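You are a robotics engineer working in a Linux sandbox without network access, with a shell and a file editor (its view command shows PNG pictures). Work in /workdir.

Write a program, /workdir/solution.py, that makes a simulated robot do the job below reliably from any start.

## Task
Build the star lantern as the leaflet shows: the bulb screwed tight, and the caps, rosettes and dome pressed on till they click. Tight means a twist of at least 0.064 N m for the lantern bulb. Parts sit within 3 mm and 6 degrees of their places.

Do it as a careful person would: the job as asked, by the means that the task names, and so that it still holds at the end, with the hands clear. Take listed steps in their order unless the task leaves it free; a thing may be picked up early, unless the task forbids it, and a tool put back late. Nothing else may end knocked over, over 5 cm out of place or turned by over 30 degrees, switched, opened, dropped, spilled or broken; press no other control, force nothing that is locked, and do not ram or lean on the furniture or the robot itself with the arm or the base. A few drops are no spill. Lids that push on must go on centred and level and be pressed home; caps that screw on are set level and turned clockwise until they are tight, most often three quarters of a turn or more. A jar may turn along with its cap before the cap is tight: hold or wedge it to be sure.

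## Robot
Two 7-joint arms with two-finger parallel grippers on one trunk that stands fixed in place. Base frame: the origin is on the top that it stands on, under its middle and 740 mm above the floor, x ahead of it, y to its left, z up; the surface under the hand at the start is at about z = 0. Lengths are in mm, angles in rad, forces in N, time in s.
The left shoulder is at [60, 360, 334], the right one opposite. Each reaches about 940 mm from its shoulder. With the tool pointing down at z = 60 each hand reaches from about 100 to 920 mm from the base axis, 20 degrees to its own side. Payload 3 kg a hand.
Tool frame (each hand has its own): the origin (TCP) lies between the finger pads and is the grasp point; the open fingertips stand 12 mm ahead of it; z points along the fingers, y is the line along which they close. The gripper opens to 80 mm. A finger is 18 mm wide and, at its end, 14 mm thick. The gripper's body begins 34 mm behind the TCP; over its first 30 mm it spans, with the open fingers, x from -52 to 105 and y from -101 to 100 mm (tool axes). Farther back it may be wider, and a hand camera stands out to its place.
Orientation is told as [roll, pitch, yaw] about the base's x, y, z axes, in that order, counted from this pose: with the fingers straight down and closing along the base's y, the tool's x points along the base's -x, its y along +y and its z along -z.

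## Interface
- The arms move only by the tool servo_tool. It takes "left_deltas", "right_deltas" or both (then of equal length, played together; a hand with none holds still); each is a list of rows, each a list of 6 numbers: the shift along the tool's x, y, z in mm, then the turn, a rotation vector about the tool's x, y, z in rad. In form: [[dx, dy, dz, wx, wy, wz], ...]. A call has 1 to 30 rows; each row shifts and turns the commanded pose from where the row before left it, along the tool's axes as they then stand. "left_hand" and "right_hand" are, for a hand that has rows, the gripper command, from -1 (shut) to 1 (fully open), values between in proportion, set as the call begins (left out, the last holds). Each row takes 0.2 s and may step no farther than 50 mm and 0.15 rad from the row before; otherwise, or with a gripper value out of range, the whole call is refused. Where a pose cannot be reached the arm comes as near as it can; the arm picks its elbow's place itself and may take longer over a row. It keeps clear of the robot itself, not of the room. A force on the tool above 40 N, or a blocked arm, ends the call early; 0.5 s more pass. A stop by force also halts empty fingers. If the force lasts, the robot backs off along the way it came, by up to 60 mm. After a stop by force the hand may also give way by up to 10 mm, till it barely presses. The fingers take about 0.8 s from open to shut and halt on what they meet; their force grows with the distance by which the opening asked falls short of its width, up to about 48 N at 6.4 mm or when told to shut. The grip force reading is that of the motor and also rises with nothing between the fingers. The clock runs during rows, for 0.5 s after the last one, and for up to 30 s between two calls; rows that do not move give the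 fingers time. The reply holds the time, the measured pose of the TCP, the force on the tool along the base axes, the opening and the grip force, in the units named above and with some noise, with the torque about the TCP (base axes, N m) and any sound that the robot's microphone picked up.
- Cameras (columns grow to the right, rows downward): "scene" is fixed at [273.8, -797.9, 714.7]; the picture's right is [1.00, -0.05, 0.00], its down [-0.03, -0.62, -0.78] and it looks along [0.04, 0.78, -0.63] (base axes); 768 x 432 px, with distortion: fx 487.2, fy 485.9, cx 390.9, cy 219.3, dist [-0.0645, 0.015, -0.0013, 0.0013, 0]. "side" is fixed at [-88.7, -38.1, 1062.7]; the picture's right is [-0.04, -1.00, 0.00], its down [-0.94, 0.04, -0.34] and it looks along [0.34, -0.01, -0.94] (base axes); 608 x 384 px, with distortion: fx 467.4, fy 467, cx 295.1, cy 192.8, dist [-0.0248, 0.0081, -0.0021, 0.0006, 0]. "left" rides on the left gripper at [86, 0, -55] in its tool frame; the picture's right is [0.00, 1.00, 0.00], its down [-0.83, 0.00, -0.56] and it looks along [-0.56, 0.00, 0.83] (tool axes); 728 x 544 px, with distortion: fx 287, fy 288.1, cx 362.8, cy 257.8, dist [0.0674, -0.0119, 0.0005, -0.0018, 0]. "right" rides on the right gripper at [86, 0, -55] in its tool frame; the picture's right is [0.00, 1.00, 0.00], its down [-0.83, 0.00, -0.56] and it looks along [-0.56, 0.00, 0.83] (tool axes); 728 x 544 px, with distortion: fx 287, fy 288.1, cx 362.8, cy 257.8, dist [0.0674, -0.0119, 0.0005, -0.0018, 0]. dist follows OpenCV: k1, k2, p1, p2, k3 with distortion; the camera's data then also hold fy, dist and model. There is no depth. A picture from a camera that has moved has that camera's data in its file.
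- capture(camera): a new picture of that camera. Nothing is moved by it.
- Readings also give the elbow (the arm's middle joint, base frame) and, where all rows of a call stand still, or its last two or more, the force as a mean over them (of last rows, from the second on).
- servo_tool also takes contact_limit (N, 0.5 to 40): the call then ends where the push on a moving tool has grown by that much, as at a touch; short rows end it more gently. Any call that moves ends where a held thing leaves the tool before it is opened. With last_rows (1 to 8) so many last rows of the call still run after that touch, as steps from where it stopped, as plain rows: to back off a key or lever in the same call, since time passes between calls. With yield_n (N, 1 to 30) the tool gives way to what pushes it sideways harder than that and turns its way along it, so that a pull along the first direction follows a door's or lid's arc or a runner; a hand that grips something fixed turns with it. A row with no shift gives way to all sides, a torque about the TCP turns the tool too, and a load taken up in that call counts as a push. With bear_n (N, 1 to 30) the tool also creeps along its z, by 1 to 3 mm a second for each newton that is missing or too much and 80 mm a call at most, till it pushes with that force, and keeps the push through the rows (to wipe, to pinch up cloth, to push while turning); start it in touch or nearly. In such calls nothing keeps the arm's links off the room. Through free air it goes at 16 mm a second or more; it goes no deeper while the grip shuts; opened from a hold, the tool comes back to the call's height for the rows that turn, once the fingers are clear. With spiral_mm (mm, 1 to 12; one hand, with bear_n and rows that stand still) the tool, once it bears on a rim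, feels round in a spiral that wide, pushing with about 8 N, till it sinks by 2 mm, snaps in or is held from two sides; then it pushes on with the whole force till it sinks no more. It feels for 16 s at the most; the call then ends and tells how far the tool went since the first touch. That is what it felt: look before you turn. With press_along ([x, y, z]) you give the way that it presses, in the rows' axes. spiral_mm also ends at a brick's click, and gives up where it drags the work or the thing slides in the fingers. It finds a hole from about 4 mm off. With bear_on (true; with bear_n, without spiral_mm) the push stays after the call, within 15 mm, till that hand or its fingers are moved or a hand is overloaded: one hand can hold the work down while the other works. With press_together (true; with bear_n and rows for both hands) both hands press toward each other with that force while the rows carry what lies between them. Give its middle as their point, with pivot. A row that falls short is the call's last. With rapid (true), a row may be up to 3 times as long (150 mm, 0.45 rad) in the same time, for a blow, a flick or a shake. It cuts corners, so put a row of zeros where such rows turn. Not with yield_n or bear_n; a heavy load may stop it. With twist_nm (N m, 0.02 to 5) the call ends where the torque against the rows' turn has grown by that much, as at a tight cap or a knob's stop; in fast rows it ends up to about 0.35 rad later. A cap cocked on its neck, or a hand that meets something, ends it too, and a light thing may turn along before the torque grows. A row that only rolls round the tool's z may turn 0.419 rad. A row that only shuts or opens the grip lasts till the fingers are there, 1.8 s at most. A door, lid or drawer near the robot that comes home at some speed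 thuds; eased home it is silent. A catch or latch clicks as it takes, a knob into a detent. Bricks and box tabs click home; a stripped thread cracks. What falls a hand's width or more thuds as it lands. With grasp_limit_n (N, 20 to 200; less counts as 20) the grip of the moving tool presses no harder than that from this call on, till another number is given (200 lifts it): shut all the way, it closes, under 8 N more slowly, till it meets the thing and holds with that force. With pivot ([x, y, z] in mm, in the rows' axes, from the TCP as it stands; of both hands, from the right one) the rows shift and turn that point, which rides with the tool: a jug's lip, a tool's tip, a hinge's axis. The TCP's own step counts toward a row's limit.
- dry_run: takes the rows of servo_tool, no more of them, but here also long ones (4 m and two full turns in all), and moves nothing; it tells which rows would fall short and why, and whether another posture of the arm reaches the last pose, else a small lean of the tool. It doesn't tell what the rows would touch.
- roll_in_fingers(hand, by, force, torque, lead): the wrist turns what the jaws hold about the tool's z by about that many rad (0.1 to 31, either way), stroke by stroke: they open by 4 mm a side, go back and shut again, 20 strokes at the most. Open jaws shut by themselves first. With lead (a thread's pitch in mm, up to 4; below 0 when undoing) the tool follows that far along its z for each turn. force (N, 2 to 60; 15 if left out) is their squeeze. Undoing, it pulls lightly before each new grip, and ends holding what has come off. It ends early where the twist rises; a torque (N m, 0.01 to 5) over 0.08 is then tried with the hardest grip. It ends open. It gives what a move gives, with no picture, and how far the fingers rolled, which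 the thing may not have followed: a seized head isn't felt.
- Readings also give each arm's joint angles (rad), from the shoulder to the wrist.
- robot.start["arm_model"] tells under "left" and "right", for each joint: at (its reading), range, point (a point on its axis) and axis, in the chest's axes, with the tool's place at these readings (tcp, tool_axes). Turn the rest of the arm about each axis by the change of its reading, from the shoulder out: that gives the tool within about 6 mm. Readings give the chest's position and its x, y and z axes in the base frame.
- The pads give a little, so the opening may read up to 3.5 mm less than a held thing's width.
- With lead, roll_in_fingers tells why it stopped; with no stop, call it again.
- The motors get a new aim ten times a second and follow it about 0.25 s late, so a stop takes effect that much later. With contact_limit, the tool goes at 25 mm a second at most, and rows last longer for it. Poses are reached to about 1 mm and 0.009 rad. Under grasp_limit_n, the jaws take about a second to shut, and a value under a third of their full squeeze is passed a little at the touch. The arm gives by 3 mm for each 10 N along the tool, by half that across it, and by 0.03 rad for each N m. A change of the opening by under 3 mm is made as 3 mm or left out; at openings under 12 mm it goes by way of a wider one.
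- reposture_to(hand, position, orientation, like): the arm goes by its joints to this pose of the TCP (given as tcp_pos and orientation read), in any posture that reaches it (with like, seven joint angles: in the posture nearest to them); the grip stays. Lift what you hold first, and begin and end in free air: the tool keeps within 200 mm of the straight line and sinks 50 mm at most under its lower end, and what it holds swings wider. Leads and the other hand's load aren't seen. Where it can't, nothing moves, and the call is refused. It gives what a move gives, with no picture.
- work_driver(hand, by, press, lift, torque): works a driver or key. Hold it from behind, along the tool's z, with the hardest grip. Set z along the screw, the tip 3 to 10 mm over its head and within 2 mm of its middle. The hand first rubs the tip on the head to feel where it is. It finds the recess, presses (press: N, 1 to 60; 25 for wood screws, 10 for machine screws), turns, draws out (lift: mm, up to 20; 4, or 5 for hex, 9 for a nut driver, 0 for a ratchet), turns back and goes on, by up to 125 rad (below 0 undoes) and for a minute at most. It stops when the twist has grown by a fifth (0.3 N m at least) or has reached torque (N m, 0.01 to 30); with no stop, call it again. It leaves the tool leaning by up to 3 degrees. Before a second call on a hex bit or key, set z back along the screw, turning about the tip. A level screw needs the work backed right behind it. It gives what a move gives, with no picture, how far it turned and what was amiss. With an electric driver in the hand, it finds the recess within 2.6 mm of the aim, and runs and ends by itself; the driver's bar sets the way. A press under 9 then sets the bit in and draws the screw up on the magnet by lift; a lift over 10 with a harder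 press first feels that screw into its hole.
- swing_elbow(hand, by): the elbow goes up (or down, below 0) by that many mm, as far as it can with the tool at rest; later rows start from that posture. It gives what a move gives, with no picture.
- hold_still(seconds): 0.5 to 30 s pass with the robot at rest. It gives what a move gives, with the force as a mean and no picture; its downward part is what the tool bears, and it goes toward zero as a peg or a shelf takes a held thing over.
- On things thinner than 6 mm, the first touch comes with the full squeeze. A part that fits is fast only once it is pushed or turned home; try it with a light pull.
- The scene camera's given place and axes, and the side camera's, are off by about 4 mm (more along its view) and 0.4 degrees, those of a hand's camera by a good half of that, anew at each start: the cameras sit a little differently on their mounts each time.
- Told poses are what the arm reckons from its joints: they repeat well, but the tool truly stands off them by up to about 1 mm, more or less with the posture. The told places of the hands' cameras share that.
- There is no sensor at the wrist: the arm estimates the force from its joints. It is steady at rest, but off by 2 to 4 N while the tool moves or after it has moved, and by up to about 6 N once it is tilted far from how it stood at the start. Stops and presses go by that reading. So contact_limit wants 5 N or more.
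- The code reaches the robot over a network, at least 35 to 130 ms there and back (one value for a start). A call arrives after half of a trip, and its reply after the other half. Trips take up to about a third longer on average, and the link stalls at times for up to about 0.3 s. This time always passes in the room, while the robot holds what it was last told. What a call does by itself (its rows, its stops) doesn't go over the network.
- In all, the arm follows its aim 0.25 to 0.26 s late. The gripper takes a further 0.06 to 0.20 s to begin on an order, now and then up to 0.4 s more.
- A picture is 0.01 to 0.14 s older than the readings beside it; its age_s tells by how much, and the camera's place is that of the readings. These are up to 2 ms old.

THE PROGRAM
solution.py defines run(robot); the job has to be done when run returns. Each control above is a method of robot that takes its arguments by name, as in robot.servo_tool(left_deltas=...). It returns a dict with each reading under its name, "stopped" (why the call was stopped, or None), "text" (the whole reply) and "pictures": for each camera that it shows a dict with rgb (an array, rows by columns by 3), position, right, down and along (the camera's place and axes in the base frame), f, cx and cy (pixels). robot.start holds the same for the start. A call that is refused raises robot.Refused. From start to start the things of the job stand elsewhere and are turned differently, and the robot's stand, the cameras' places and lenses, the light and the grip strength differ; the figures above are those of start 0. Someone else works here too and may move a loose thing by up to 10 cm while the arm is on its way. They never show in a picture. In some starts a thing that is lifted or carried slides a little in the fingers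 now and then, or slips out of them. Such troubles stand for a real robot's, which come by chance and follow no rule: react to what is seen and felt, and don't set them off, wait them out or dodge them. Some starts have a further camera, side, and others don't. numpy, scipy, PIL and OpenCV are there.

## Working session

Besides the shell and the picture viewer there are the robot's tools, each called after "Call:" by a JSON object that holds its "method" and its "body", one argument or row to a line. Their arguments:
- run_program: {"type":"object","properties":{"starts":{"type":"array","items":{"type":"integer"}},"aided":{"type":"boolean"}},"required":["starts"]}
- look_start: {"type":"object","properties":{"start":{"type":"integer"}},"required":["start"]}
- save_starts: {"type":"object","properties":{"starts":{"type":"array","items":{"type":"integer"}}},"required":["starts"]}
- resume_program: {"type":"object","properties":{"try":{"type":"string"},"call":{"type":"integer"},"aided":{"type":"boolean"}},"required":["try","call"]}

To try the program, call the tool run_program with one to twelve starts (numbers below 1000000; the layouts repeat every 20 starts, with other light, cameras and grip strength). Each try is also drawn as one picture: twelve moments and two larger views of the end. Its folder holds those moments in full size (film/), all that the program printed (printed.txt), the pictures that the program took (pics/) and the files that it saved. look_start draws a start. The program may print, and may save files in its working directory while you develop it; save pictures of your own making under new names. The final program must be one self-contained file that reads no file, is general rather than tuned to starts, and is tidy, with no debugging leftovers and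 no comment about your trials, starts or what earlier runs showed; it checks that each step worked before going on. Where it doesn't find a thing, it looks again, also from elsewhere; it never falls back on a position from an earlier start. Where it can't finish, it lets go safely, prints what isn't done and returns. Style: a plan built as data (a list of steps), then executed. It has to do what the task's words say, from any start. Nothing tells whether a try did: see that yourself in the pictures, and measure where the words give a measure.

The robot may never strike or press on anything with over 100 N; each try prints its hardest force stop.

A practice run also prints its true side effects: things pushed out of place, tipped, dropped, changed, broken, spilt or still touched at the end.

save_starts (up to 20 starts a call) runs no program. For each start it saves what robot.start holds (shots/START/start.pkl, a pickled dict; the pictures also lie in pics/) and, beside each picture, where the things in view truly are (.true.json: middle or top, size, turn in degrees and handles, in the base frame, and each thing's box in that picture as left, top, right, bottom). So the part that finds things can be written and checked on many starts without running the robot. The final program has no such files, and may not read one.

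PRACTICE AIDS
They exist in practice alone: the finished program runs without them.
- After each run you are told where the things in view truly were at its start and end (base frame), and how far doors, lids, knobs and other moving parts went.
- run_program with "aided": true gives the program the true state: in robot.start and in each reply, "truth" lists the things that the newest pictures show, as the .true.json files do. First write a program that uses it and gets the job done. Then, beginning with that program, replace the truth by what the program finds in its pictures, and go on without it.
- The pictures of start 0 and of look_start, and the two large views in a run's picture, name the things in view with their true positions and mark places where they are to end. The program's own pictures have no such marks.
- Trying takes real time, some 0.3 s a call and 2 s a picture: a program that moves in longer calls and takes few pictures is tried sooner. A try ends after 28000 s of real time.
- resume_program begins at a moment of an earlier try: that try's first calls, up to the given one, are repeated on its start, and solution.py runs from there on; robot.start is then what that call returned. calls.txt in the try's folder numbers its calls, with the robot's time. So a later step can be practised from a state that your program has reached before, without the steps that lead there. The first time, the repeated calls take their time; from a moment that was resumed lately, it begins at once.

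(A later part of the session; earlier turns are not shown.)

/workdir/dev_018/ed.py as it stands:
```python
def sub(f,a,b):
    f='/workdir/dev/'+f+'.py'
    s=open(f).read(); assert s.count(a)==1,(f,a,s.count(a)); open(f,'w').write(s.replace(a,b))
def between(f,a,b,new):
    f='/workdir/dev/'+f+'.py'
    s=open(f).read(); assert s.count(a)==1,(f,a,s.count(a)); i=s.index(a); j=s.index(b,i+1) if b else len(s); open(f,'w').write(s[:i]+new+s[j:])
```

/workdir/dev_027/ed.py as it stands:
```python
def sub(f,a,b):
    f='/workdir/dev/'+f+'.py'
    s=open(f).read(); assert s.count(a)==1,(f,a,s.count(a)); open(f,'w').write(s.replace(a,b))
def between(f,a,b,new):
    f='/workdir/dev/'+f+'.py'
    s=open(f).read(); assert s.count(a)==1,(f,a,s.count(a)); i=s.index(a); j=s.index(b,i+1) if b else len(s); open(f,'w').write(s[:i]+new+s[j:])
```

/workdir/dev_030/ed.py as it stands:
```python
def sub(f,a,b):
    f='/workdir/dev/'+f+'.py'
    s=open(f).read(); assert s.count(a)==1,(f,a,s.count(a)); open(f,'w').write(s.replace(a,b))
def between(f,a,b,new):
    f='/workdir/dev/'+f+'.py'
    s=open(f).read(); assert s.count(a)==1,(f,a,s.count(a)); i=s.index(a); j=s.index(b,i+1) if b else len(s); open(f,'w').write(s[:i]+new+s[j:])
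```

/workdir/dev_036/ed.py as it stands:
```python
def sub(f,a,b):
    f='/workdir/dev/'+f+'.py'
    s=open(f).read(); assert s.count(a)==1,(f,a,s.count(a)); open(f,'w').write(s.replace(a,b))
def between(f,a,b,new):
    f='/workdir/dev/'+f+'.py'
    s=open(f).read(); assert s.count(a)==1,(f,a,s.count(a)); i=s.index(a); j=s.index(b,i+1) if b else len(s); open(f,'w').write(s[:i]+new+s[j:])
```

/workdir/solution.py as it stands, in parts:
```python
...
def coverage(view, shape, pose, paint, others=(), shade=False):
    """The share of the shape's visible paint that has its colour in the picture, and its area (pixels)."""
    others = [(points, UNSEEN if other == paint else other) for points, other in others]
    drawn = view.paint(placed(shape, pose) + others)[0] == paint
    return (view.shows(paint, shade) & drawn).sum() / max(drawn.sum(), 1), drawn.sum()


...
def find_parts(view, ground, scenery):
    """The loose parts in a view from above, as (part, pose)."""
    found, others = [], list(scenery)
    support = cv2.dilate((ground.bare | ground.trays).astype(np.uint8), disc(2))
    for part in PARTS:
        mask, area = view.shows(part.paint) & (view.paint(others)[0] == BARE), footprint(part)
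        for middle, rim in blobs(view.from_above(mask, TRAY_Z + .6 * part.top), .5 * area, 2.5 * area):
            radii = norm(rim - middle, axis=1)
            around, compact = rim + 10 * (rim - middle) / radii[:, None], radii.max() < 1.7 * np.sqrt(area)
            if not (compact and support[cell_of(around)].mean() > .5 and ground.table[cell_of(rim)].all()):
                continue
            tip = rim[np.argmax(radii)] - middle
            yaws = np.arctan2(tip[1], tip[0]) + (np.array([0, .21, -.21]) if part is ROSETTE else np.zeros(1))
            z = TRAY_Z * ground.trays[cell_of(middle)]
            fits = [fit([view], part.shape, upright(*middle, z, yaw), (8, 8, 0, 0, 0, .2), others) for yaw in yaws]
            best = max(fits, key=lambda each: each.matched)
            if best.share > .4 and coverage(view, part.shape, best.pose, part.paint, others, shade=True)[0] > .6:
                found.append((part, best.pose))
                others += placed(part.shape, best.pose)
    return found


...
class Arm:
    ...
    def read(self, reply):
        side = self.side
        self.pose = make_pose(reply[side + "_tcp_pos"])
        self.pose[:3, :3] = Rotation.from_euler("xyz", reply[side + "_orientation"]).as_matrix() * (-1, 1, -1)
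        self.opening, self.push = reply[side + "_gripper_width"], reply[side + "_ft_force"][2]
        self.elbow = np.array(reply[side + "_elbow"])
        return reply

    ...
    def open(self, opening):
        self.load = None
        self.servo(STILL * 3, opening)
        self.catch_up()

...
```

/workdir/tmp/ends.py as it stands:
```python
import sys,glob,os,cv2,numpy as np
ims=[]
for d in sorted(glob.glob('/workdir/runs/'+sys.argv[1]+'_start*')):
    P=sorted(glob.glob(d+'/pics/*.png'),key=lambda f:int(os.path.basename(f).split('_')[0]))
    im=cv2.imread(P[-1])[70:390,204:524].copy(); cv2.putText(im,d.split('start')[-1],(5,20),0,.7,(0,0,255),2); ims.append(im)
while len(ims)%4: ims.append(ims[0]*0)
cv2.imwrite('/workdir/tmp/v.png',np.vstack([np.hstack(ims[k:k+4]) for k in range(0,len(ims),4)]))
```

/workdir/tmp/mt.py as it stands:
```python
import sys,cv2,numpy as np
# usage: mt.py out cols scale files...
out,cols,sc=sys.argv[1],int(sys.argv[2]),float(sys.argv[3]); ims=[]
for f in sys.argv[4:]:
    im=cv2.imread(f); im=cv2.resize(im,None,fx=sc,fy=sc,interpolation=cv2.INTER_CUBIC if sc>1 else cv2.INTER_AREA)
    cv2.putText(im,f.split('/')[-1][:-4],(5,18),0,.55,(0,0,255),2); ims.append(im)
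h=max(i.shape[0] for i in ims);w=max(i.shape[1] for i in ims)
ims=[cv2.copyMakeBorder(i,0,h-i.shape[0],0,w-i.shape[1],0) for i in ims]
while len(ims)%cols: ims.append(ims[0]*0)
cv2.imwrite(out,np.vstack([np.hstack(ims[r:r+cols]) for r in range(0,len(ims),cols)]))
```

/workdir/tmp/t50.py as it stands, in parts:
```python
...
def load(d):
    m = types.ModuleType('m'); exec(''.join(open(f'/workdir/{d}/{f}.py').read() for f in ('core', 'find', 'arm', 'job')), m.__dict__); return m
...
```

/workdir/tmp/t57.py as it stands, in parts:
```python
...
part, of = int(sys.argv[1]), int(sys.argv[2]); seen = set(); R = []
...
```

```bash
cd /workdir && sed -n 1,340p dev/job.py
```

```text
# --------------------------------------------------------------------------- the job

# seat: the part's pose on the frame. clear: how far over its seat it is free of everything.
# rest: how far over its seat it may come to rest once it is on its peg or in its socket.
# side: the arm that fetches it. fasten: what is done once it has been lowered to its seat.
Step = namedtuple("Step", "name part seat clear rest side fasten")

ATTEMPTS = 14
CARRY_Z = 62
NEAREST_FRAME = 228
FOREARM_ROOM = 170
MARGIN_COSTS = {2: 1.2, 5: .4, 9: 0}


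def on_peg(radius, fifths, z, yaw=0.0):
    return upright(0, 0, 0, fifths * TURN / 5) @ upright(radius, 0, z, yaw)


class Job:
    """The two arms and what is known about the table."""

    def __init__(self, robot):
        self.robot = robot
        self.arms = {side: Arm(robot, side) for side in ("right", "left")}
        self.frame = self.ground = self.astray = None
        self.leaflet, self.loose, self.done, self.tried_grasps = [], [], [], []

    # What is where

    def lantern(self, left_out=None):
        """The frame with the parts that are on it."""
        parts = [solid for step in self.done if step is not left_out for solid in placed(step.part.shape, step.seat)]
        return placed(FRAME + parts, self.frame)

    def scenery(self):
        return self.lantern() + placed(LOOP, self.frame) + self.leaflet

    def loose_solids(self, *left_out):
        return [solid for part, pose in self.loose if not any(pose is other for other in left_out)
                for solid in placed(part.shape, pose)]

    def solids(self, *left_out):
        """All that stands on the table, without the loose parts at these poses."""
        return self.scenery() + self.loose_solids(*left_out)

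    def floor(self):
        """A map of the heights that nothing loose can lie under."""
        heights = cv2.erode(np.minimum(self.ground.heights, TRAY_Z), disc(5))
        return cv2.circle(heights, tuple(map(int, self.frame[:2, 3] - MAP_CORNER)), 120, FLOOR_Z, -1)

    def obstacles(self, *left_out):
        return Obstacles(self.ground, self.solids(*left_out) + POST)

    def follow_frame(self, view, hiding=(), search=False):
        """Brings the frame's pose up to date. With search, it may have been moved far."""
        pose = fit_frame([view], self.frame, self.lantern()[len(FRAME):] + list(hiding))
        if pose is None and search:
            pose = find_frame(view, hiding)
            if pose is not None:
                turned = turn_to_loop([view], pose)
                change = yaw_of(self.frame) - yaw_of(pose)
                pose = pose @ upright(0, 0, 0, change - wrap(change, TURN / 5)) if turned is None else turned
        if pose is not None:
            self.frame = pose
        return pose is not None

    @staticmethod
    def lookouts(arm):
        """Aims from which the camera looks straight down, first on the arm's own tray."""
        places = ((420, 280, 0), (400, 60, 0), (400, 470, 0), (520, 330, .3), (330, 160, -.7))
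        return [np.array([x, arm.sign * y, 300, arm.sign * yaw, .6]) for x, y, yaw in places]

    def look_round(self, arm, lookout):
        """Looks at the table. Returns the view and whether the frame was seen."""
        self.travel(arm, lookout, opening=None if arm.load else 80)
        arm.lift_elbow()
        view = arm.look()
        frame_seen = self.follow_frame(view, arm.carried(), search=True)
        self.ground = Ground(view, self.scenery() + arm.carried(), self.ground)
        return view, frame_seen

    def note_parts(self, view, hiding=()):
        """Puts the loose parts that the latest view shows on the map, and returns them."""
        found = find_parts(view, self.ground, self.scenery() + list(hiding))
        self.loose = found + [(part, pose) for part, pose in self.loose if not self.ground.seen[cell_of(pose[:2, 3])]
                              and all(norm(pose[:2, 3] - other[:2, 3]) > 20 for _, other in found)]
        return found

    def survey(self, arm, lookout):
        return self.note_parts(self.look_round(arm, lookout)[0], arm.carried())

    def look_from(self, arm, aims):
        """Views from those of the aims that the hand can get to."""
        views = []
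        for aim in map(arm.outward, np.array(aims)):
            way = self.route(arm, self.obstacles(), hand_points(80), arm.aim, aim)
            if way and arm.reaches(way):
                arm.go(way, opening=80)
                views.append(arm.look())
        return views

    def get_bearings(self):
        """Finds the frame, its loop, the leaflet and what lies in the trays."""
        for arm in self.arms.values():
            arm.go([np.r_[arm.aim[:2], 350, arm.aim[3:]]])
        self.park(self.arms["left"])
        views = []
        for lookouts in zip(*(self.lookouts(arm) for arm in self.arms.values())):
            for arm, lookout in zip(self.arms.values(), lookouts):
                arm.go([lookout], opening=80)
                arm.balance_colours()
                views.append(arm.look())
                self.park(arm)
            for view in views[::-1]:
                pose = find_frame(view)
                self.frame = None if pose is None else turn_to_loop(views, pose)
                if self.frame is not None:
                    self.leaflet = find_leaflet(views, self.frame)
                    for each in views:
                        self.ground = Ground(each, self.scenery(), self.ground)
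                        self.note_parts(each)
                    return
        raise Setback("the frame and its loop weren't found")

    def calibrate(self, arm):
        """Learns how the camera sits on the hand by looking at the frame from several sides."""
        for lookout in self.lookouts(arm):
            if self.look_round(arm, lookout)[1]:
                break
        middle = self.frame[:2, 3]
        views = self.look_from(arm, [[*middle + (60, 0), 250, 0, .3]] + [
            [*middle + polar(30, yaw), 115, yaw, 0] for yaw in np.array([0, -1.3, -2.6]) * arm.sign])
        if len(views) < 2:
            raise Setback("the frame can't be looked at closely")
        flat = upright(*middle, 0, yaw_of(self.frame))
        found = fit(views, FRAME, flat, (5, 5, 0, .003, .003, .1), self.lantern()[len(FRAME):],
                    (9, 9, 6, 4, 3, 3), (3, 3, 3, .005, .005, .005))
        if found.share < .65:
            raise Setback("the frame didn't look the same from all sides")
        self.frame, arm.mount, arm.calibrated = found.pose, found.mount, True

    # Getting about

    @staticmethod
    def route(arm, obstacles, points, start, goal):
        """The lowest clear way up from start, across, and down to goal. None if there is none."""
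        hang = max(aim[2] - apply(aim_pose(aim), points)[:, 2].min() for aim in (start, goal))
        for height in CARRY_Z + hang + np.array([0, 25, 60, 130, 220]):
            first, last = (arm.outward(np.r_[aim[:2], max(aim[2], height), aim[3:]]) for aim in (start, goal))
            across = [arm.outward(aim) for aim in line(first, last)]
            ends = line(start, first, 10) + line(last, goal, 10)
            fine = [aim for pair in zip([first] + across, across) for aim in line(*pair, 12, .08)]
            if obstacles.margin(points, fine, headroom=8) >= 9 and obstacles.margin(points, ends):
                return [first, *across, goal]
        return None

    def travel(self, arm, goal, opening=None):
        points = hand_points(max(opening or 0, arm.opening), arm.load)
        way = self.route(arm, self.obstacles(), points, arm.aim, goal)
        arm.go(way or [arm.outward(np.r_[aim[:2], 320, aim[3:]]) for aim in (arm.aim, goal)] + [goal], opening=opening)

    def other_than(self, arm):
        return self.arms["right" if arm.side == "left" else "left"]

    def park(self, arm):
        goal = np.array([340, arm.sign * 570, 330, 0, 0])
        if norm(arm.aim - goal) > 10:
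            if arm.aim[2] < 280:
                self.travel(arm, goal)
            else:
                arm.go([arm.outward(aim) for aim in line(arm.aim, goal)])

    # Choosing a grasp

    def crowding(self, arm, aim):
        """How much nearer than it should the wide end of the forearm comes to the leaflet's side edges."""
        corners = np.reshape([points for points, _ in self.leaflet], (-1, 3))
        return (FOREARM_ROOM - norm(corners - arm.wrist(aim), axis=1)).max(initial=0)

    def awkwardness(self, arm, aim):
        """The cost of a grasp for a twisted wrist, a cramped elbow or forearm, and earlier goes at its like."""
        repeats = sum(norm((aim - other)[:3]) < 20 and norm((aim - other)[3:]) < .4 for other in self.tried_grasps)
        cramp = max(0, 225 - arm.stretch(raised(aim, 25))) / 20 + self.crowding(arm, aim) / 12
        return .25 * abs(arm.twist(aim)) + cramp + repeats

    def grasps(self, arm, part, pose, obstacles):
        """Aims at which the hand can grip a standing part, as (cost, aim).

        A steep hand may stay a little short. A point's boss has ten sides, and is best held by its flats.
        """
        points, choices = hand_points(part.width + FINGER_PLAY), []
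        stances = [(lean, 0) for lean in LEANS] + [(lean, 6) for lean in LEANS[-3:]]
        for lean, short in stances[:1] if part is BULB else stances:
            for k in range(0, 20, 2 if part is ROSETTE else 1):
                yaw, on_corners = yaw_of(pose) + k * TURN / 20, k % 2 * (part.turns == 1)
                place = pose[:3, 3] + (*polar(short, yaw), part.tips + tip_drop(lean))
                aim = arm.aim_for(aim_pose([*place, yaw, lean]))
                if arm.may_reach(aim) and (lean == 0 or abs(arm.twist(aim)) < 1.25):
                    margin = obstacles.margin(points, [aim])
                    if margin:
                        cost = 3 * lean + short / 12 + 1.5 * on_corners + MARGIN_COSTS[margin]
                        choices.append((cost + self.awkwardness(arm, aim), aim))
        return choices

    def pinches(self, arm, part, pose, obstacles):
        """Ways to pinch a part however it lies, as (cost, hover, aim, width), the best for righting it first."""
        points, choices = apply(pose, skin(part.shape)), []
        offsets = [(x, 0, z) for x in (0, -4, 4, -7, 7) for z in (0, 4, 7, 9, 10.5)]
        anchors = apply(pose, np.outer((.2, .5, .75), (0, 0, part.top)))
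        for yaw in np.arctan2(pose[1, 2], pose[0, 2]) + np.arange(24) * TURN / 24:
            for lean in PINCH_LEANS:
                axes = aim_pose([0, 0, 0, yaw, lean])
                turned = points @ axes[:3, :3]
                for place in (anchor @ axes[:3, :3] - offset for anchor in anchors for offset in offsets):
                    pinch = judge_pinch(turned - place)
                    if pinch:
                        middle, width, cost = pinch
                        aim = arm.aim_for(axes @ make_pose(place + (0, middle, 0)))
                        hover = arm.aim_for(axes @ make_pose((place[0], place[1] + middle, turned[:, 2].min() - 17)))
                        tilt = righting_lean(part, inv(aim_pose(aim)) @ pose)[1]
                        cost += tilt_cost(part, tilt) + .5 * abs(lean) + self.awkwardness(arm, aim)
                        choices.append((cost, hover, aim, width))
        clear = []
        for cost, hover, aim, width in choices:
            natural = arm.may_reach(aim) and (aim[4] < 1 or abs(arm.twist(aim)) < .6)
            margin = natural and obstacles.margin(hand_points(width + PINCH_PLAY), [aim])
            if margin:
                clear.append((cost + MARGIN_COSTS[margin] / 2, hover, aim, width))
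        return sorted(clear, key=lambda choice: choice[0])

    def seatings(self, arm, step, hold, obstacles):
        """Aims at which a part held so lies on its seat, the best first."""
        points, choices = hand_points(step.part.width + FINGER_PLAY), []
        for yaw in np.arange(step.part.turns) * TURN / step.part.turns:
            aim = arm.aim_for(self.frame @ step.seat @ upright(0, 0, 0, yaw) @ inv(hold))
            natural = aim[4] < .15 or aim[4] < STEEPEST_SEATING and abs(arm.twist(aim)) < 1.25
            if natural and arm.may_reach(aim) and arm.stretch(raised(aim, step.clear)) > 225:
                margin = obstacles.margin(points, [aim], headroom=.5)
                if margin:
                    choices.append((.25 * abs(arm.twist(aim)) + MARGIN_COSTS[margin], aim))
        return sorted(choices, key=lambda choice: choice[0])

    def choose_grasp(self, arm, part, pose, obstacles, step=None):
        """The best grasp with its way there: if possible, one from which the step's seat can be reached."""
        choices = []
        for cost, aim in self.grasps(arm, part, pose, obstacles):
            choices.append((cost + 4, aim, False))
            seatings = self.seatings(arm, step, inv(aim_pose(aim)) @ pose, obstacles) if step else []
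            choices += [(cost + more, aim, True) for more, _ in seatings[:1]]
        points, out_of_reach = hand_points(part.width + FINGER_PLAY), []
        for _, aim, to_seat in sorted(choices, key=lambda choice: choice[0]):
            if len(out_of_reach) < 40 and not any(aim is other for other in out_of_reach):
                hover = raised(aim, part.top - part.tips + 6)
                outlook = arm.outward(np.r_[hover[:2] + polar(50 * (aim[4] < .3), aim[3]), 105, aim[3:]])
                ways = [self.route(arm, obstacles, points, *ends) for ends in ((arm.aim, outlook), (outlook, hover))]
                inward, load = np.r_[polar(-5, arm.azimuth(aim)), 0, 0, 0], Load(part, inv(aim_pose(aim)) @ pose)
                if not (all(ways) and arm.reaches(*ways, [hover + inward], [aim + inward])):
                    out_of_reach.append(aim)
                elif not to_seat or self.way_to_seat(arm, step, load, hover, obstacles):
                    return aim, ways
        return None

    def way_to_seat(self, arm, step, load, start, obstacles):
        """A way from start to just over the step's seat for a hand with that load. None if there is none."""
        for _, aim in self.seatings(arm, step, load.pose, obstacles)[:6]:
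            way = self.route(arm, obstacles, hand_points(load.part.width, load), start, raised(aim, step.clear))
            if way and arm.reaches(way, [aim]):
                return way
        return None

    # Handling parts

    def find(self, arm, part):
        """The poses of the loose parts of a kind, the easiest to take first."""
        def difficulty(pose):
            repeats = sum(norm(pose[:2, 3] - aim[:2]) < 20 for aim in self.tried_grasps)
            return repeats, -norm(pose[:2, 3] - arm.shoulder[:2])

        for lookout in self.lookouts(arm):
            poses = [pose for other, pose in self.survey(arm, lookout) if other is part]
            if poses:
                return sorted(poses, key=difficulty)
        self.astray = part
        raise Setback("no %s was found" % part.name)

    def forget(self, part, pose):
        """Takes a part off the map. It counts as astray until it is fastened or put down."""
        self.loose, self.astray = [found for found in self.loose if found[1] is not pose], part

    def grip(self, arm, part, pose, grasp):
        """Moves in on a part from close by, shuts the fingers on it and lifts it."""
        if arm.creep(grasp) > 3:
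            raise Setback("the fingers met something beside the %s" % part.name)
        arm.shut(part.squeeze)
        if abs(arm.opening - part.width) > 3.5:
            raise Setback("the fingers didn't close on the %s" % part.name)
        arm.load = Load(part, inv(arm.pose) @ pose)
        arm.go([raised(arm.aim, part.top - part.tips + 6)], stride=10)

    def pick(self, arm, part, pose, grasp, ways):
        """Takes a standing part, after two closer looks on the way to it."""
        self.forget(part, pose)
        self.tried_grasps.append(grasp)
        others, hand, views = self.solids(), inv(pose) @ aim_pose(grasp), []

        def look_again(guess, reaches):
            views.append(arm.look())
            found = fit(views, part.shape, guess, (6, 6, 1, 0, 0, .1 * (part.turns < 20)), others, reaches)
            coloured = coverage(views[-1], part.shape, found.pose, part.paint, others, shade=True)[0]
            if found.share < .45 or coloured < .55:
                raise Setback("the %s isn't where it was" % part.name)
            return found.pose

        arm.go(ways[0], opening=part.width + FINGER_PLAY)
        pose = look_again(pose, WIDE_REACHES)
        correction = arm.aim_for(pose @ hand) - grasp
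        arm.approach([aim + correction for aim in ways[1]], stride=20)
        pose = look_again(pose, WIDE_REACHES[1:])
        grasp = arm.aim_for(pose @ hand)
        arm.go([np.r_[grasp[:2], arm.aim[2], grasp[3:]]])
        self.grip(arm, part, pose, grasp)
        arm.load.pose[1, 3] = 0

    def set_down(self, arm):
        """Puts the load on bare table as upright as it goes, where the hand can take it again from above."""
        part, hold = arm.load
        obstacles, points = self.obstacles(), hand_points(part.width + FINGER_PLAY, arm.load)
        lean, tilt = righting_lean(part, hold)
        height = -apply(aim_pose([0, 0, 0, 0, lean]), points)[:, 2].min()
        room = cv2.distanceTransform(self.ground.bare.astype(np.uint8), cv2.DIST_L2, 5)
        spots = (np.argwhere(room[::10, ::10] > 30) * 10)[:, ::-1] + MAP_CORNER
        aims = [np.r_[spot, height, arm.azimuth(spot), lean] for spot in spots
                if 330 < norm(spot - arm.shoulder[:2]) < 580 and abs(arm.azimuth(spot)) < .7]

        def now_and_later(aim):
            leans = 0, PINCH_LEANS[-1] * (tilt > part.steady)
            return [raised(aim, 2)] + [np.r_[aim[:2], max(height, 40) + 20, aim[3], each] for each in leans]

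        def cost(aim):
            crowding = max(self.crowding(arm, each) for each in now_and_later(aim))
```

```bash
cd /workdir && sed -n '341,$p' dev/job.py
```

```text
            return norm(aim[:2] - arm.aim[:2]) - 8 * min(room[cell_of(aim)], 60) + 30 * crowding

        def roomy(aim):
            return arm.stretch(raised(aim, 60)) > 250 and obstacles.margin(points, now_and_later(aim)) >= 9

        for aim in islice(filter(roomy, sorted(aims, key=cost)), 0, 90, 3):
            way = self.route(arm, obstacles, points, arm.aim, raised(aim, 20))
            if way and arm.reaches(way, [aim]):
                arm.go(way[:-1])
                arm.lift_elbow()
                arm.approach(way[-2:])
                arm.lower(height - 4, height + 2, limit=6, stride=2)
                self.release(arm, part)
                self.astray = None
                return
        raise Setback("there is no way to a place for the %s" % part.name)

    def rescue(self, arm, part, pose):
        """Takes a part from however it lies and puts it on bare table, turned toward upright."""
        self.forget(part, pose)
        obstacles = self.obstacles()
        for _, hover, aim, width in self.pinches(arm, part, pose, obstacles)[:150]:
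            points = hand_points(width + PINCH_PLAY)
            free = obstacles.margin(points, line(hover, aim, 5))
            way = free and self.route(arm, obstacles, points, arm.aim, hover)
            if way and arm.reaches(way, [aim]):
                self.tried_grasps.append(aim)
                arm.approach(way, opening=width + PINCH_PLAY)
                self.grip(arm, part._replace(width=width, squeeze=25), pose, aim)
                self.set_down(arm)
                self.astray = part
                return
        if 0 < norm(pose[:2, 3] - self.frame[:2, 3]) - FRAME_RADIUS < 40:
            self.make_room(arm, away_from=pose[:2, 3], distance=20)
        raise Setback("the %s can't be gripped where it is" % part.name)

    def find_stray(self, arm, part):
        """The pose of a part that got away, looked for first near the hand. None if it isn't seen."""
        near = arm.aim[:2]
        ahead = arm.azimuth(near)
        first = arm.outward(np.r_[near + polar(50, ahead), 170, ahead, .6])
        for lookout in [first] * arm.reaches([first]) + self.lookouts(arm):
            spots = find_strays(self.look_round(arm, lookout)[0], self.ground, part, self.solids())
            for spot in sorted(spots, key=lambda spot: norm(spot - near))[:2]:
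                views = self.look_from(arm, [[*spot, 75 + 1.3 * part.top, arm.azimuth(spot) + turn, 0]
                                             for turn in (-1.5, 1.5, 0)])
                if len(views) > 1:
                    self.follow_frame(views[-1])
                    pose = search_pose(views, part, spot, self.solids(), self.floor())
                    if pose is not None:
                        return pose
        return None

    def retrieve(self, arm):
        """Deals with the part that is astray. True if it is the bulb and stands in its socket."""
        part = self.astray
        pose = self.find_stray(arm, part)
        stands = pose is not None and pose[2, 2] > np.cos(.35 if part is BULB else .16)
        if pose is None or stands and pose[2, 3] < TRAY_Z + 5:
            self.astray = None
        elif stands and part is BULB and norm((pose @ (0, 0, 20, 1))[:2] - self.frame[:2, 3]) < 6:
            return True
        else:
            self.rescue(arm, part, pose)
        return False

    @staticmethod
    def release(arm, part):
        arm.open(part.width + FINGER_PLAY)
        arm.go([raised(arm.aim, part.top - part.tips + 8)], stride=10)

    def fetch(self, arm, step):
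        """Takes a part for the step. A neighbour that is in the hand's way is first put aside."""
        poses = self.find(arm, step.part)
        for pose in poses:
            choice = self.choose_grasp(arm, step.part, pose, self.obstacles(pose), step)
            if choice:
                return self.pick(arm, step.part, pose, *choice)
        neighbours = sorted(self.loose, key=lambda found: norm(found[1][:2, 3] - poses[0][:2, 3]))
        for part, pose in neighbours[1:5]:
            if self.choose_grasp(arm, step.part, poses[0], self.obstacles(poses[0], pose)):
                choice = self.choose_grasp(arm, part, pose, self.obstacles(pose))
                if choice:
                    self.pick(arm, part, pose, *choice)
                    return self.set_down(arm)
        return self.rescue(arm, step.part, poses[0])

    def make_room(self, arm, away_from, distance):
        """Moves the frame away from a place, as straight as the things beside it allow."""
        ahead = self.frame[:2, 3] - away_from
        beside = Obstacles(self.ground, self.leaflet + self.loose_solids())
        for shift in polar(distance, np.arctan2(ahead[1], ahead[0]) + np.array([0, .3, -.3, .6, -.6, .9, -.9])):
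            if beside.margin(lathe([(FRAME_RADIUS + 1, 0)], sides=60), [[*self.frame[:2, 3] + shift, 2, 0, 0]]):
                return self.slide_frame(arm, shift)

    def slide_frame(self, arm, shift):
        """Slides the frame over the table by its leading tall peg, or by the star point that is on that peg."""
        part, obstacles = POINTS[0], self.obstacles()
        pegs = [self.frame @ on_peg(TALL_PEG_RADIUS, k, FLOOR_Z) for k in range(5)]
        peg, opening = max(pegs, key=lambda pose: pose[:2, 3] @ shift), part.width + FINGER_PLAY
        for _, aim in sorted(self.grasps(arm, part, peg, obstacles), key=lambda choice: choice[0]):
            way = self.route(arm, obstacles, hand_points(opening), arm.aim, raised(aim, 35))
            goal = aim + (*shift, 0, 0, 0)
            if way and arm.reaches(way, [aim], [goal]):
                arm.approach(way, opening=opening)
                if arm.creep(aim) > 3:
                    raise Setback("the fingers met something beside the frame's peg")
                arm.shut(20)
                arm.creep(goal, limit=15, stride=4)
                self.frame = upright(*(arm.aim - aim)[:2], 0) @ self.frame
                arm.open(opening)
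                return arm.go([raised(arm.aim, 35)], stride=10)

    def seat_aim(self, arm, step):
        """The aim nearest to the hand's yaw at which the load lies on its seat."""
        turns = np.arange(step.part.turns) * TURN / step.part.turns
        aims = [arm.aim_for(self.frame @ step.seat @ upright(0, 0, 0, yaw) @ inv(arm.load.pose)) for yaw in turns]
        return min(aims, key=lambda aim: abs(aim[3] - arm.aim[3]))

    def bring(self, arm, step):
        """Carries the load over its seat. If this grip doesn't allow that, puts it down and returns False."""
        way = self.way_to_seat(arm, step, arm.load, arm.aim, self.obstacles())
        if way:
            arm.approach(way)
        else:
            self.set_down(arm)
        return bool(way)

    def see_frame(self, arm):
        if not self.follow_frame(arm.look(), arm.carried()):
            raise Setback("the frame isn't where it was")

    def insert(self, arm, step):
        """Lines the load up by sight and lowers it onto its peg or into its socket."""
        self.see_frame(arm)
        goal = self.seat_aim(arm, step)
        arm.go([raised(goal, step.clear)])
        arm.lower(goal[2] - 2, goal[2] + step.rest, limit=8, stride=2)
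        sunk = arm.clicks or arm.z - goal[2] < step.rest or arm.feel_for_hole()
        if not arm.clicks:
            self.see_frame(arm)
            if not sunk or norm(self.off_seat(arm, step)[:2]) > 4.5:
                raise Setback("the %s missed its seat" % step.name)

    def off_seat(self, arm, step):
        """Where the load is, counted from its seat, if it hasn't slid in the fingers."""
        return (inv(self.frame @ step.seat) @ arm.pose @ arm.load.pose)[:3, 3]

    def feel_top(self, arm, step, opening=0):
        """Touches the top of the step's part with the fingertips. Returns how much too high it stands."""
        seat = self.frame @ step.seat
        obstacles, points = self.obstacles(), hand_points(opening)
        aims = [arm.aim_for(aim_pose([*seat[:2, 3], seat[2, 3] + step.part.top + 12.3, arm.aim[3] + turn, 0]))
                for turn in (0, .6, -.6, 1.2, -1.2, 1.8, -1.8)]
        for aim in aims:
            if arm.may_reach(aim) and obstacles.margin(points, [raised(aim, 10)]):
                arm.go([np.r_[arm.aim[:2], max(arm.aim[2], aim[2] + 16), arm.aim[3:]], raised(aim, 16)])
                arm.servo(STILL * 5, opening, grasp_limit_n=20)
                arm.lower(aim[2] - 4, aim[2] + 2, limit=6, stride=1.5)
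                return arm.z - aim[2]
        raise Setback("the top of the %s can't be reached" % step.name)

    # Fastening

    def screw(self, arm, step):
        """Turns the bulb in until it is tight, and feels whether it is down in its socket."""
        bulb, tight = step.part, False
        for _ in range(4):
            if arm.load:
                arm.open(bulb.width + 8)
            else:
                excess = self.feel_top(arm, step)
                arm.go([raised(arm.aim, 15)])
                if excess < -2.5:
                    raise Setback("the bulb isn't in its socket")
                if tight and excess < 2.5:
                    return
                arm.open(bulb.width + 8)
                arm.creep(raised(arm.aim, bulb.tips - bulb.top - 15))
            tight = any(arm.roll(9, BULB_TORQUE) for _ in range(4))
            self.release(arm, bulb)
            self.follow_frame(arm.look(), placed(bulb.shape, self.frame @ step.seat))
        raise Setback("the bulb doesn't get tight")

    def settle(self, arm, step):
        """Works a star point down between the ribs of its cell. In doubt, feels how high it lies."""
        for swing in (.08, .18):
            if self.off_seat(arm, step)[2] > 2.5:
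                arm.wiggle(swing)
        doubtful = self.off_seat(arm, step)[2] > 2.5
        self.release(arm, step.part)
        if doubtful:
            if self.feel_top(arm, step, opening=12) > 2.5:
                raise Setback("the %s rests on the ribs" % step.name)
            arm.go([raised(arm.aim, 20)])

    def click(self, arm, step):
        """Presses a part home, first in the grip and then, if need be, with the fingertips."""
        seat_z = (self.frame @ step.seat)[2, 3]
        if arm.clicks == 0:
            arm.press(24, seat_z + step.part.tips + tip_drop(arm.aim[4]) - 2.5)
        self.release(arm, step.part)
        for force in (30, 45):
            if arm.clicks == 0:
                self.feel_top(arm, step)
                arm.press(force, seat_z + step.part.top + 12 - 3)
                arm.go([raised(arm.aim, 15)])
        if arm.clicks == 0:
            raise Setback("the %s didn't click" % step.name)

    # Carrying out the plan

    def attempt(self, arm, step):
        """One go at a step. False if it only put a part down in a better place."""
        if not arm.calibrated:
            self.calibrate(arm)
        if self.frame[0, 3] < NEAREST_FRAME and not arm.load:
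            self.make_room(arm, away_from=(0, self.frame[1, 3]), distance=45)
        if arm.load:
            astray = self.astray
            self.survey(arm, self.lookouts(arm)[0])
            self.set_down(arm)
            self.astray = astray
        elif self.astray and self.retrieve(arm):
            self.screw(arm, step)
            return True
        elif not self.astray:
            self.fetch(arm, step)
        if not (arm.load and self.bring(arm, step)):
            return False
        arm.clicks = 0
        self.insert(arm, step)
        step.fasten(self, arm, step)
        return True

    def carry_out(self, step):
        """Works at a step until it is done. False if it can't be."""
        arm, self.tried_grasps = self.arms[step.side], []
        for _ in range(ATTEMPTS):
            try:
                self.park(self.other_than(arm))
                if self.attempt(arm, step):
                    self.done.append(step)
                    self.astray = None
                    return True
            except Setback as setback:
                print("%s: %s" % (step.name, setback))
                arm.back_off()
        return False

    def let_go(self):
        for arm in self.arms.values():
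            if arm.load:
                self.set_down(arm)

    def look_over(self):
        """Looks at the lantern from above and strikes out the steps whose parts aren't in their places."""
        if self.done:
            arm = self.arms[self.done[-1].side]
            self.park(self.other_than(arm))
            view, _ = self.look_round(arm, arm.outward(np.r_[self.frame[:2, 3] + (70, 0), 200, 0, .6]))
            seen = [coverage(view, step.part.shape, self.frame @ step.seat, step.part.paint, self.lantern(step))
                    for step in self.done]
            self.done = [step for step, (share, area) in zip(self.done, seen) if share > .5 or area < 60]

    def clear_hands(self):
        for arm in self.arms.values():
            self.park(arm)


def make_plan():
    """The leaflet's steps, in its order."""
    plan = [Step("bulb", BULB, upright(0, 0, FLOOR_Z), 36, 8.5, "right", Job.screw)]
    plan += [Step(POINTS[k].name, POINTS[k], on_peg(TALL_PEG_RADIUS, k, FLOOR_Z), 39, 14, "left", Job.settle)
             for k in (0, 2, 4, 3, 1)]
    plan += [Step("cap %d" % (k + 1), CAP, on_peg(TALL_PEG_RADIUS, k, FLOOR_Z + 20), 19, 4, "right", Job.click)
             for k in range(5)]
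    plan += [Step("rosette %d" % (k + 1), ROSETTE, on_peg(SHORT_PEG_RADIUS, k + .5, FLOOR_Z, TURN / 20), 21, 4,
                  "right", Job.click) for k in range(5)]
    return plan + [Step("dome", DOME, upright(0, 0, FLOOR_Z), 47, 4, "left", Job.click)]


def run(robot):
    plan, job = make_plan(), Job(robot)

    def build():
        job.get_bearings()
        for step in plan:
            if not job.carry_out(step):
                break

    for stage in (build, job.let_go, job.look_over, job.clear_hands):
        try:
            stage()
        except Setback as setback:
            print(setback)
    done = [step.name for step in job.done]
    missing = [step.name for step in plan if step.name not in done]
    print("Not done: " + ", ".join(missing) if missing else "The lantern is built.")
```

```bash
cd /workdir && python3 - <<'E'
exec(open('/workdir/dev/ed.py').read())
sub('find', 'if best.share > .4 and coverage(view, part.shape, best.pose, part.paint, others, shade=True)[0] > .6:', 'if best.share > .3 and coverage(view, part.shape, best.pose, part.paint, others, shade=True)[0] > .5:')
sub('job', 'if found.share < .45 or coloured < .55:', 'if found.share < .4 or coloured < .55:')
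E
./mk.sh final && awk 'length > 120' solution.py | wc -l && cat tmp/t57.py && python3 tmp/ends.py 043
```

```text
1524 solution.py
0
src = open('/workdir/tmp/t54.py').read()
exec(src[:src.index('amp, bright')])
part, of = int(sys.argv[1]), int(sys.argv[2]); seen = set(); R = []
_cov, _fit = coverage, fit; last = []
def fit(*a, **k):
    r = _fit(*a, **k); last.append(r); return r
src_fp = load_src(); src_fp = src_fp[src_fp.index('def find_parts'):src_fp.index('def unexplained')]
exec(src_fp.replace("            if best.share > .4 and", "            R.append((S, part.name, best.share, coverage(view, part.shape, best.pose, part.paint, others, shade=True)[0], *best.pose[:2, 3], view.pose[1, 3]))\n            if best.share > .4 and"))
for d in sorted(glob.glob('/workdir/runs/0[2-4]*'), reverse=True):
    S = int(d.split('start')[-1])
    if S in seen or S % of != part or d.split('/')[-1][:3] in ('038', '039', '040', '042'): continue
    ps = []
    for side in ('right', 'left'):
        f = [x for x in sorted(glob.glob(d + '/pics/*%s.png' % side), key=lambda f: int(os.path.basename(f).split('_')[0])) if '/000_' not in x]
        if len(f) > 1 and int(os.path.basename(f[1]).split('_')[0]) < 14:
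            p = pic(f[1][:-4])
            if p['along'][2] < -.99 and p['position'][2] > 350: ps.append(p)
    if len(ps) < 2: continue
    seen.add(S); views = []
    for p in ps:
        hid = placed(finger_shape(80), tool(p)); v = View(p, np.eye(4), hid); t = np.median(v.rgb[v.shows(TABLE_UNDER_CAST)], 0)
        views.append(View(p, np.eye(4), hid, TABLE_TINT * t[1] / t))
    fr = None
    for v in views[::-1]:
        pose = find_frame(v); fr = None if pose is None else turn_to_loop(views, pose)
        if fr is not None: break
    if fr is None: print(S, 'NO FRAME'); continue
    R.append((S, 'frame', np.degrees(yaw_of(fr)), 0, *fr[:2, 3], 0))
    leaf = find_leaflet(views, fr); G = None; C = Counter()
    for v, sg in zip(views, (-1, 1)):
        own = fit_frame([v], fr); own = fr if own is None else own
        sc = placed(FRAME, own) + placed(LOOP, own) + leaf
        G = Ground(v, sc, G); C += Counter(p.name for p, T in find_parts(v, G, sc) if sg * (T[1, 3] - fr[1, 3]) > 0)
    want = Counter({p.name: 5 if p in (CAP, ROSETTE) else 1 for p in PARTS})
    if C != want or not leaf: print(S, 'missing', dict(want - C), 'extra', dict(C - want), 'leaflet', bool(leaf))
pickle.dump(R, open('/workdir/tmp/r%d.pkl' % part, 'wb'))
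```

View /workdir/tmp/v.png

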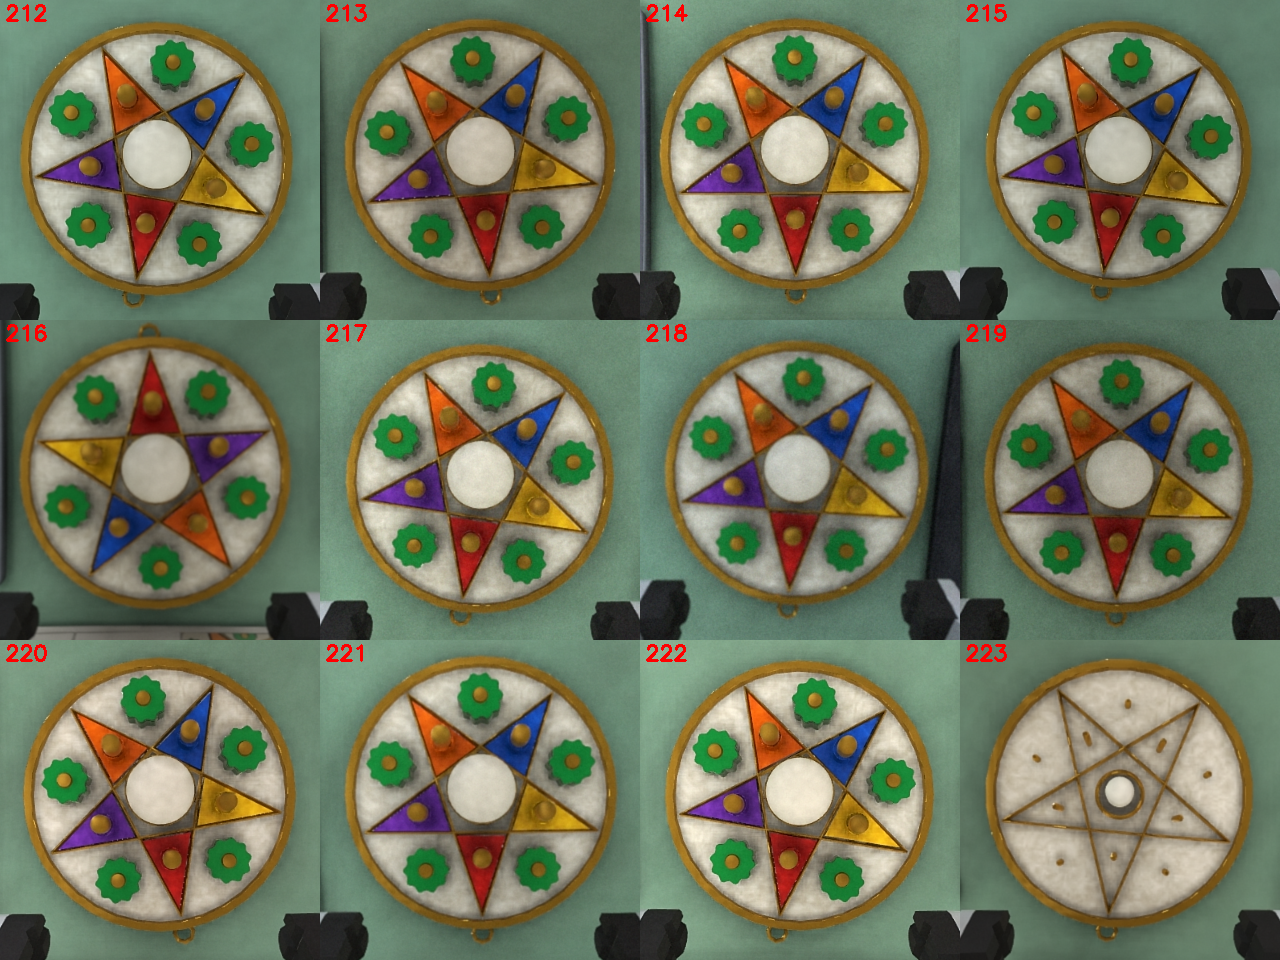

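```bash
cd /workdir && sed -i 's/best.share > .4 and/best.share > .3 and/g' tmp/t57.py && (python3 tmp/t57.py 0 2 > tmp/o0.txt 2>&1 & python3 tmp/t57.py 1 2 > tmp/o1.txt 2>&1; wait); cat tmp/o0.txt tmp/o1.txt; python3 -c "
import pickle
R=pickle.load(open('tmp/r0.pkl','rb'))+pickle.load(open('tmp/r1.pkl','rb'))
print(len({r[0] for r in R}))
"
```

```text
143 missing {} extra {'cap': 1} leaflet True
107
```

```bash
cd /workdir && python3 -c "
import pickle
R=pickle.load(open('tmp/r0.pkl','rb'))+pickle.load(open('tmp/r1.pkl','rb'))
for r in R:
    if r[0]==143 and r[1] in('cap','frame'): print([round(float(x),2) if not isinstance(x,str) else x for x in r])
print()
for r in R:
    if r[1]!='frame' and r[2]>.2 and r[3]>.4 and (r[2]<.45 or r[3]<.66): print([round(float(x),2) if not isinstance(x,str) else x for x in r])
"; ls -d runs/*start143
```

```text
[143.0, 'frame', -4.92, 0.0, 299.64, -4.32, 0.0]
[143.0, 'cap', 0.91, 0.71, 235.46, -252.93, -279.9]
[143.0, 'cap', 1.0, 0.72, 196.63, -300.56, -279.9]
[143.0, 'cap', 0.82, 0.74, 252.9, -326.39, -279.9]
[143.0, 'cap', 0.92, 0.74, 218.02, -378.0, -279.9]
[143.0, 'cap', 0.91, 0.71, 275.83, -398.47, -279.9]
[143.0, 'cap', 0.6, 0.99, 227.5, 399.1, 279.2]

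[218.0, 'cap', 0.82, 0.66, 219.2, -265.91, -279.9]
[216.0, 'cap', 0.73, 0.64, 239.19, -219.5, -280.9]
[216.0, 'dome', 0.43, 1.0, 301.02, 244.7, 280.3]
[70.0, 'dome', 0.38, 1.0, 301.98, 228.42, 279.6]
[62.0, 'dome', 0.44, 1.0, 298.57, 273.55, 279.5]
[56.0, 'cap', 0.64, 0.66, 285.14, -185.57, -280.7]
[210.0, 'cap', 0.91, 0.66, 272.3, -242.42, -280.4]
[210.0, 'cap', 0.82, 0.66, 223.01, -278.03, -280.4]
[208.0, 'cap', 0.92, 0.66, 164.93, -130.31, -279.5]
[206.0, 'cap', 0.91, 0.62, 273.84, -241.53, -280.3]
[206.0, 'cap', 0.82, 0.65, 271.08, -315.92, -280.3]
[206.0, 'cap', 0.82, 0.65, 274.8, -390.83, -280.3]
[116.0, 'cap', 0.64, 0.62, 287.19, -190.46, -280.5]
[116.0, 'cap', 0.64, 0.65, 238.32, -224.18, -280.5]
[116.0, 'cap', 0.8, 0.64, 283.13, -263.13, -280.5]
[116.0, 'cap', 0.73, 0.63, 286.66, -337.36, -280.5]
[114.0, 'bulb', 0.22, 0.6, 664.49, 426.58, 280.1]
[106.0, 'dome', 0.43, 1.0, 306.8, 252.56, 278.5]
[26.0, 'cap', 0.91, 0.65, 228.7, -274.09, -279.9]
[26.0, 'cap', 0.91, 0.66, 275.74, -313.31, -279.9]
[26.0, 'cap', 0.91, 0.65, 278.92, -387.33, -279.9]
[219.0, 'cap', 0.91, 0.66, 263.47, -161.46, -279.3]
[219.0, 'cap', 0.91, 0.64, 266.05, -235.78, -279.3]
[73.0, 'cap', 0.82, 0.66, 265.37, -229.05, -280.1]
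[73.0, 'cap', 1.0, 0.65, 270.04, -377.06, -280.1]
[9.0, 'cap', 1.0, 0.65, 263.8, -307.46, -279.9]
[5.0, 'cap', 0.82, 0.66, 253.03, -211.09, -279.3]
[209.0, 'cap', 0.91, 0.66, 217.03, -263.52, -278.9]
[203.0, 'dome', 0.37, 1.0, 297.47, 247.89, 280.5]
[139.0, 'cap', 1.0, 0.65, 266.91, -161.04, -279.1]
[131.0, 'cap', 0.82, 0.66, 250.57, -327.86, -279.5]
[125.0, 'cap', 0.73, 0.65, 252.77, -285.27, -279.5]
[119.0, 'cap', 0.91, 0.64, 264.16, -159.48, -280.6]
[119.0, 'cap', 0.73, 0.65, 266.75, -233.91, -280.6]
[117.0, 'cap', 0.82, 0.65, 262.44, -225.17, -279.8]
[117.0, 'cap', 0.58, 0.64, 209.3, -337.73, -279.8]
[117.0, 'cap', 0.82, 0.65, 258.31, -374.44, -279.8]
[27.0, 'cap', 0.73, 0.65, 275.8, -225.27, -280.3]
[27.0, 'cap', 0.82, 0.63, 224.92, -257.47, -280.3]
[27.0, 'cap', 1.0, 0.63, 269.53, -298.94, -280.3]
[27.0, 'cap', 0.73, 0.66, 221.93, -336.66, -280.3]
[25.0, 'cap', 0.82, 0.65, 256.96, -210.31, -279.5]
[25.0, 'cap', 0.64, 0.64, 207.37, -245.48, -279.5]
[25.0, 'cap', 0.64, 0.66, 255.6, -284.58, -279.5]
[25.0, 'cap', 0.91, 0.63, 208.67, -325.46, -279.5]
[25.0, 'cap', 0.91, 0.63, 258.8, -358.98, -279.5]
runs/028_start143
```

```bash
cd /workdir && python3 -c "
import pickle
R=pickle.load(open('tmp/r0.pkl','rb'))+pickle.load(open('tmp/r1.pkl','rb'))
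for r in R:
    if r[0]==143 and r[6]>0: print([round(float(x),2) if not isinstance(x,str) else x for x in r])
"; ls runs/028_start143/pics | head -12; f=$(ls runs/028_start143/pics/*left.png | sed -n 2p); python3 tmp/mt.py tmp/v.png 1 1.5 $f
```

```text
[143.0, 'dome', 0.5, 1.0, 293.9, 243.2, 279.2]
[143.0, 'red point', 0.54, 1.0, 381.38, 249.27, 279.2]
[143.0, 'yellow point', 0.67, 0.99, 224.14, 383.82, 279.2]
[143.0, 'blue point', 0.64, 0.99, 396.27, 349.15, 279.2]
[143.0, 'orange point', 0.77, 1.0, 212.47, 273.27, 279.2]
[143.0, 'purple point', 0.92, 1.0, 310.84, 372.61, 279.2]
[143.0, 'cap', 0.6, 0.99, 227.5, 399.1, 279.2]
000_left.json
000_left.png
000_right.json
000_right.png
000_scene.json
000_scene.png
000_side.json
000_side.png
006_right.json
006_right.png
007_right.json
007_right.png
```

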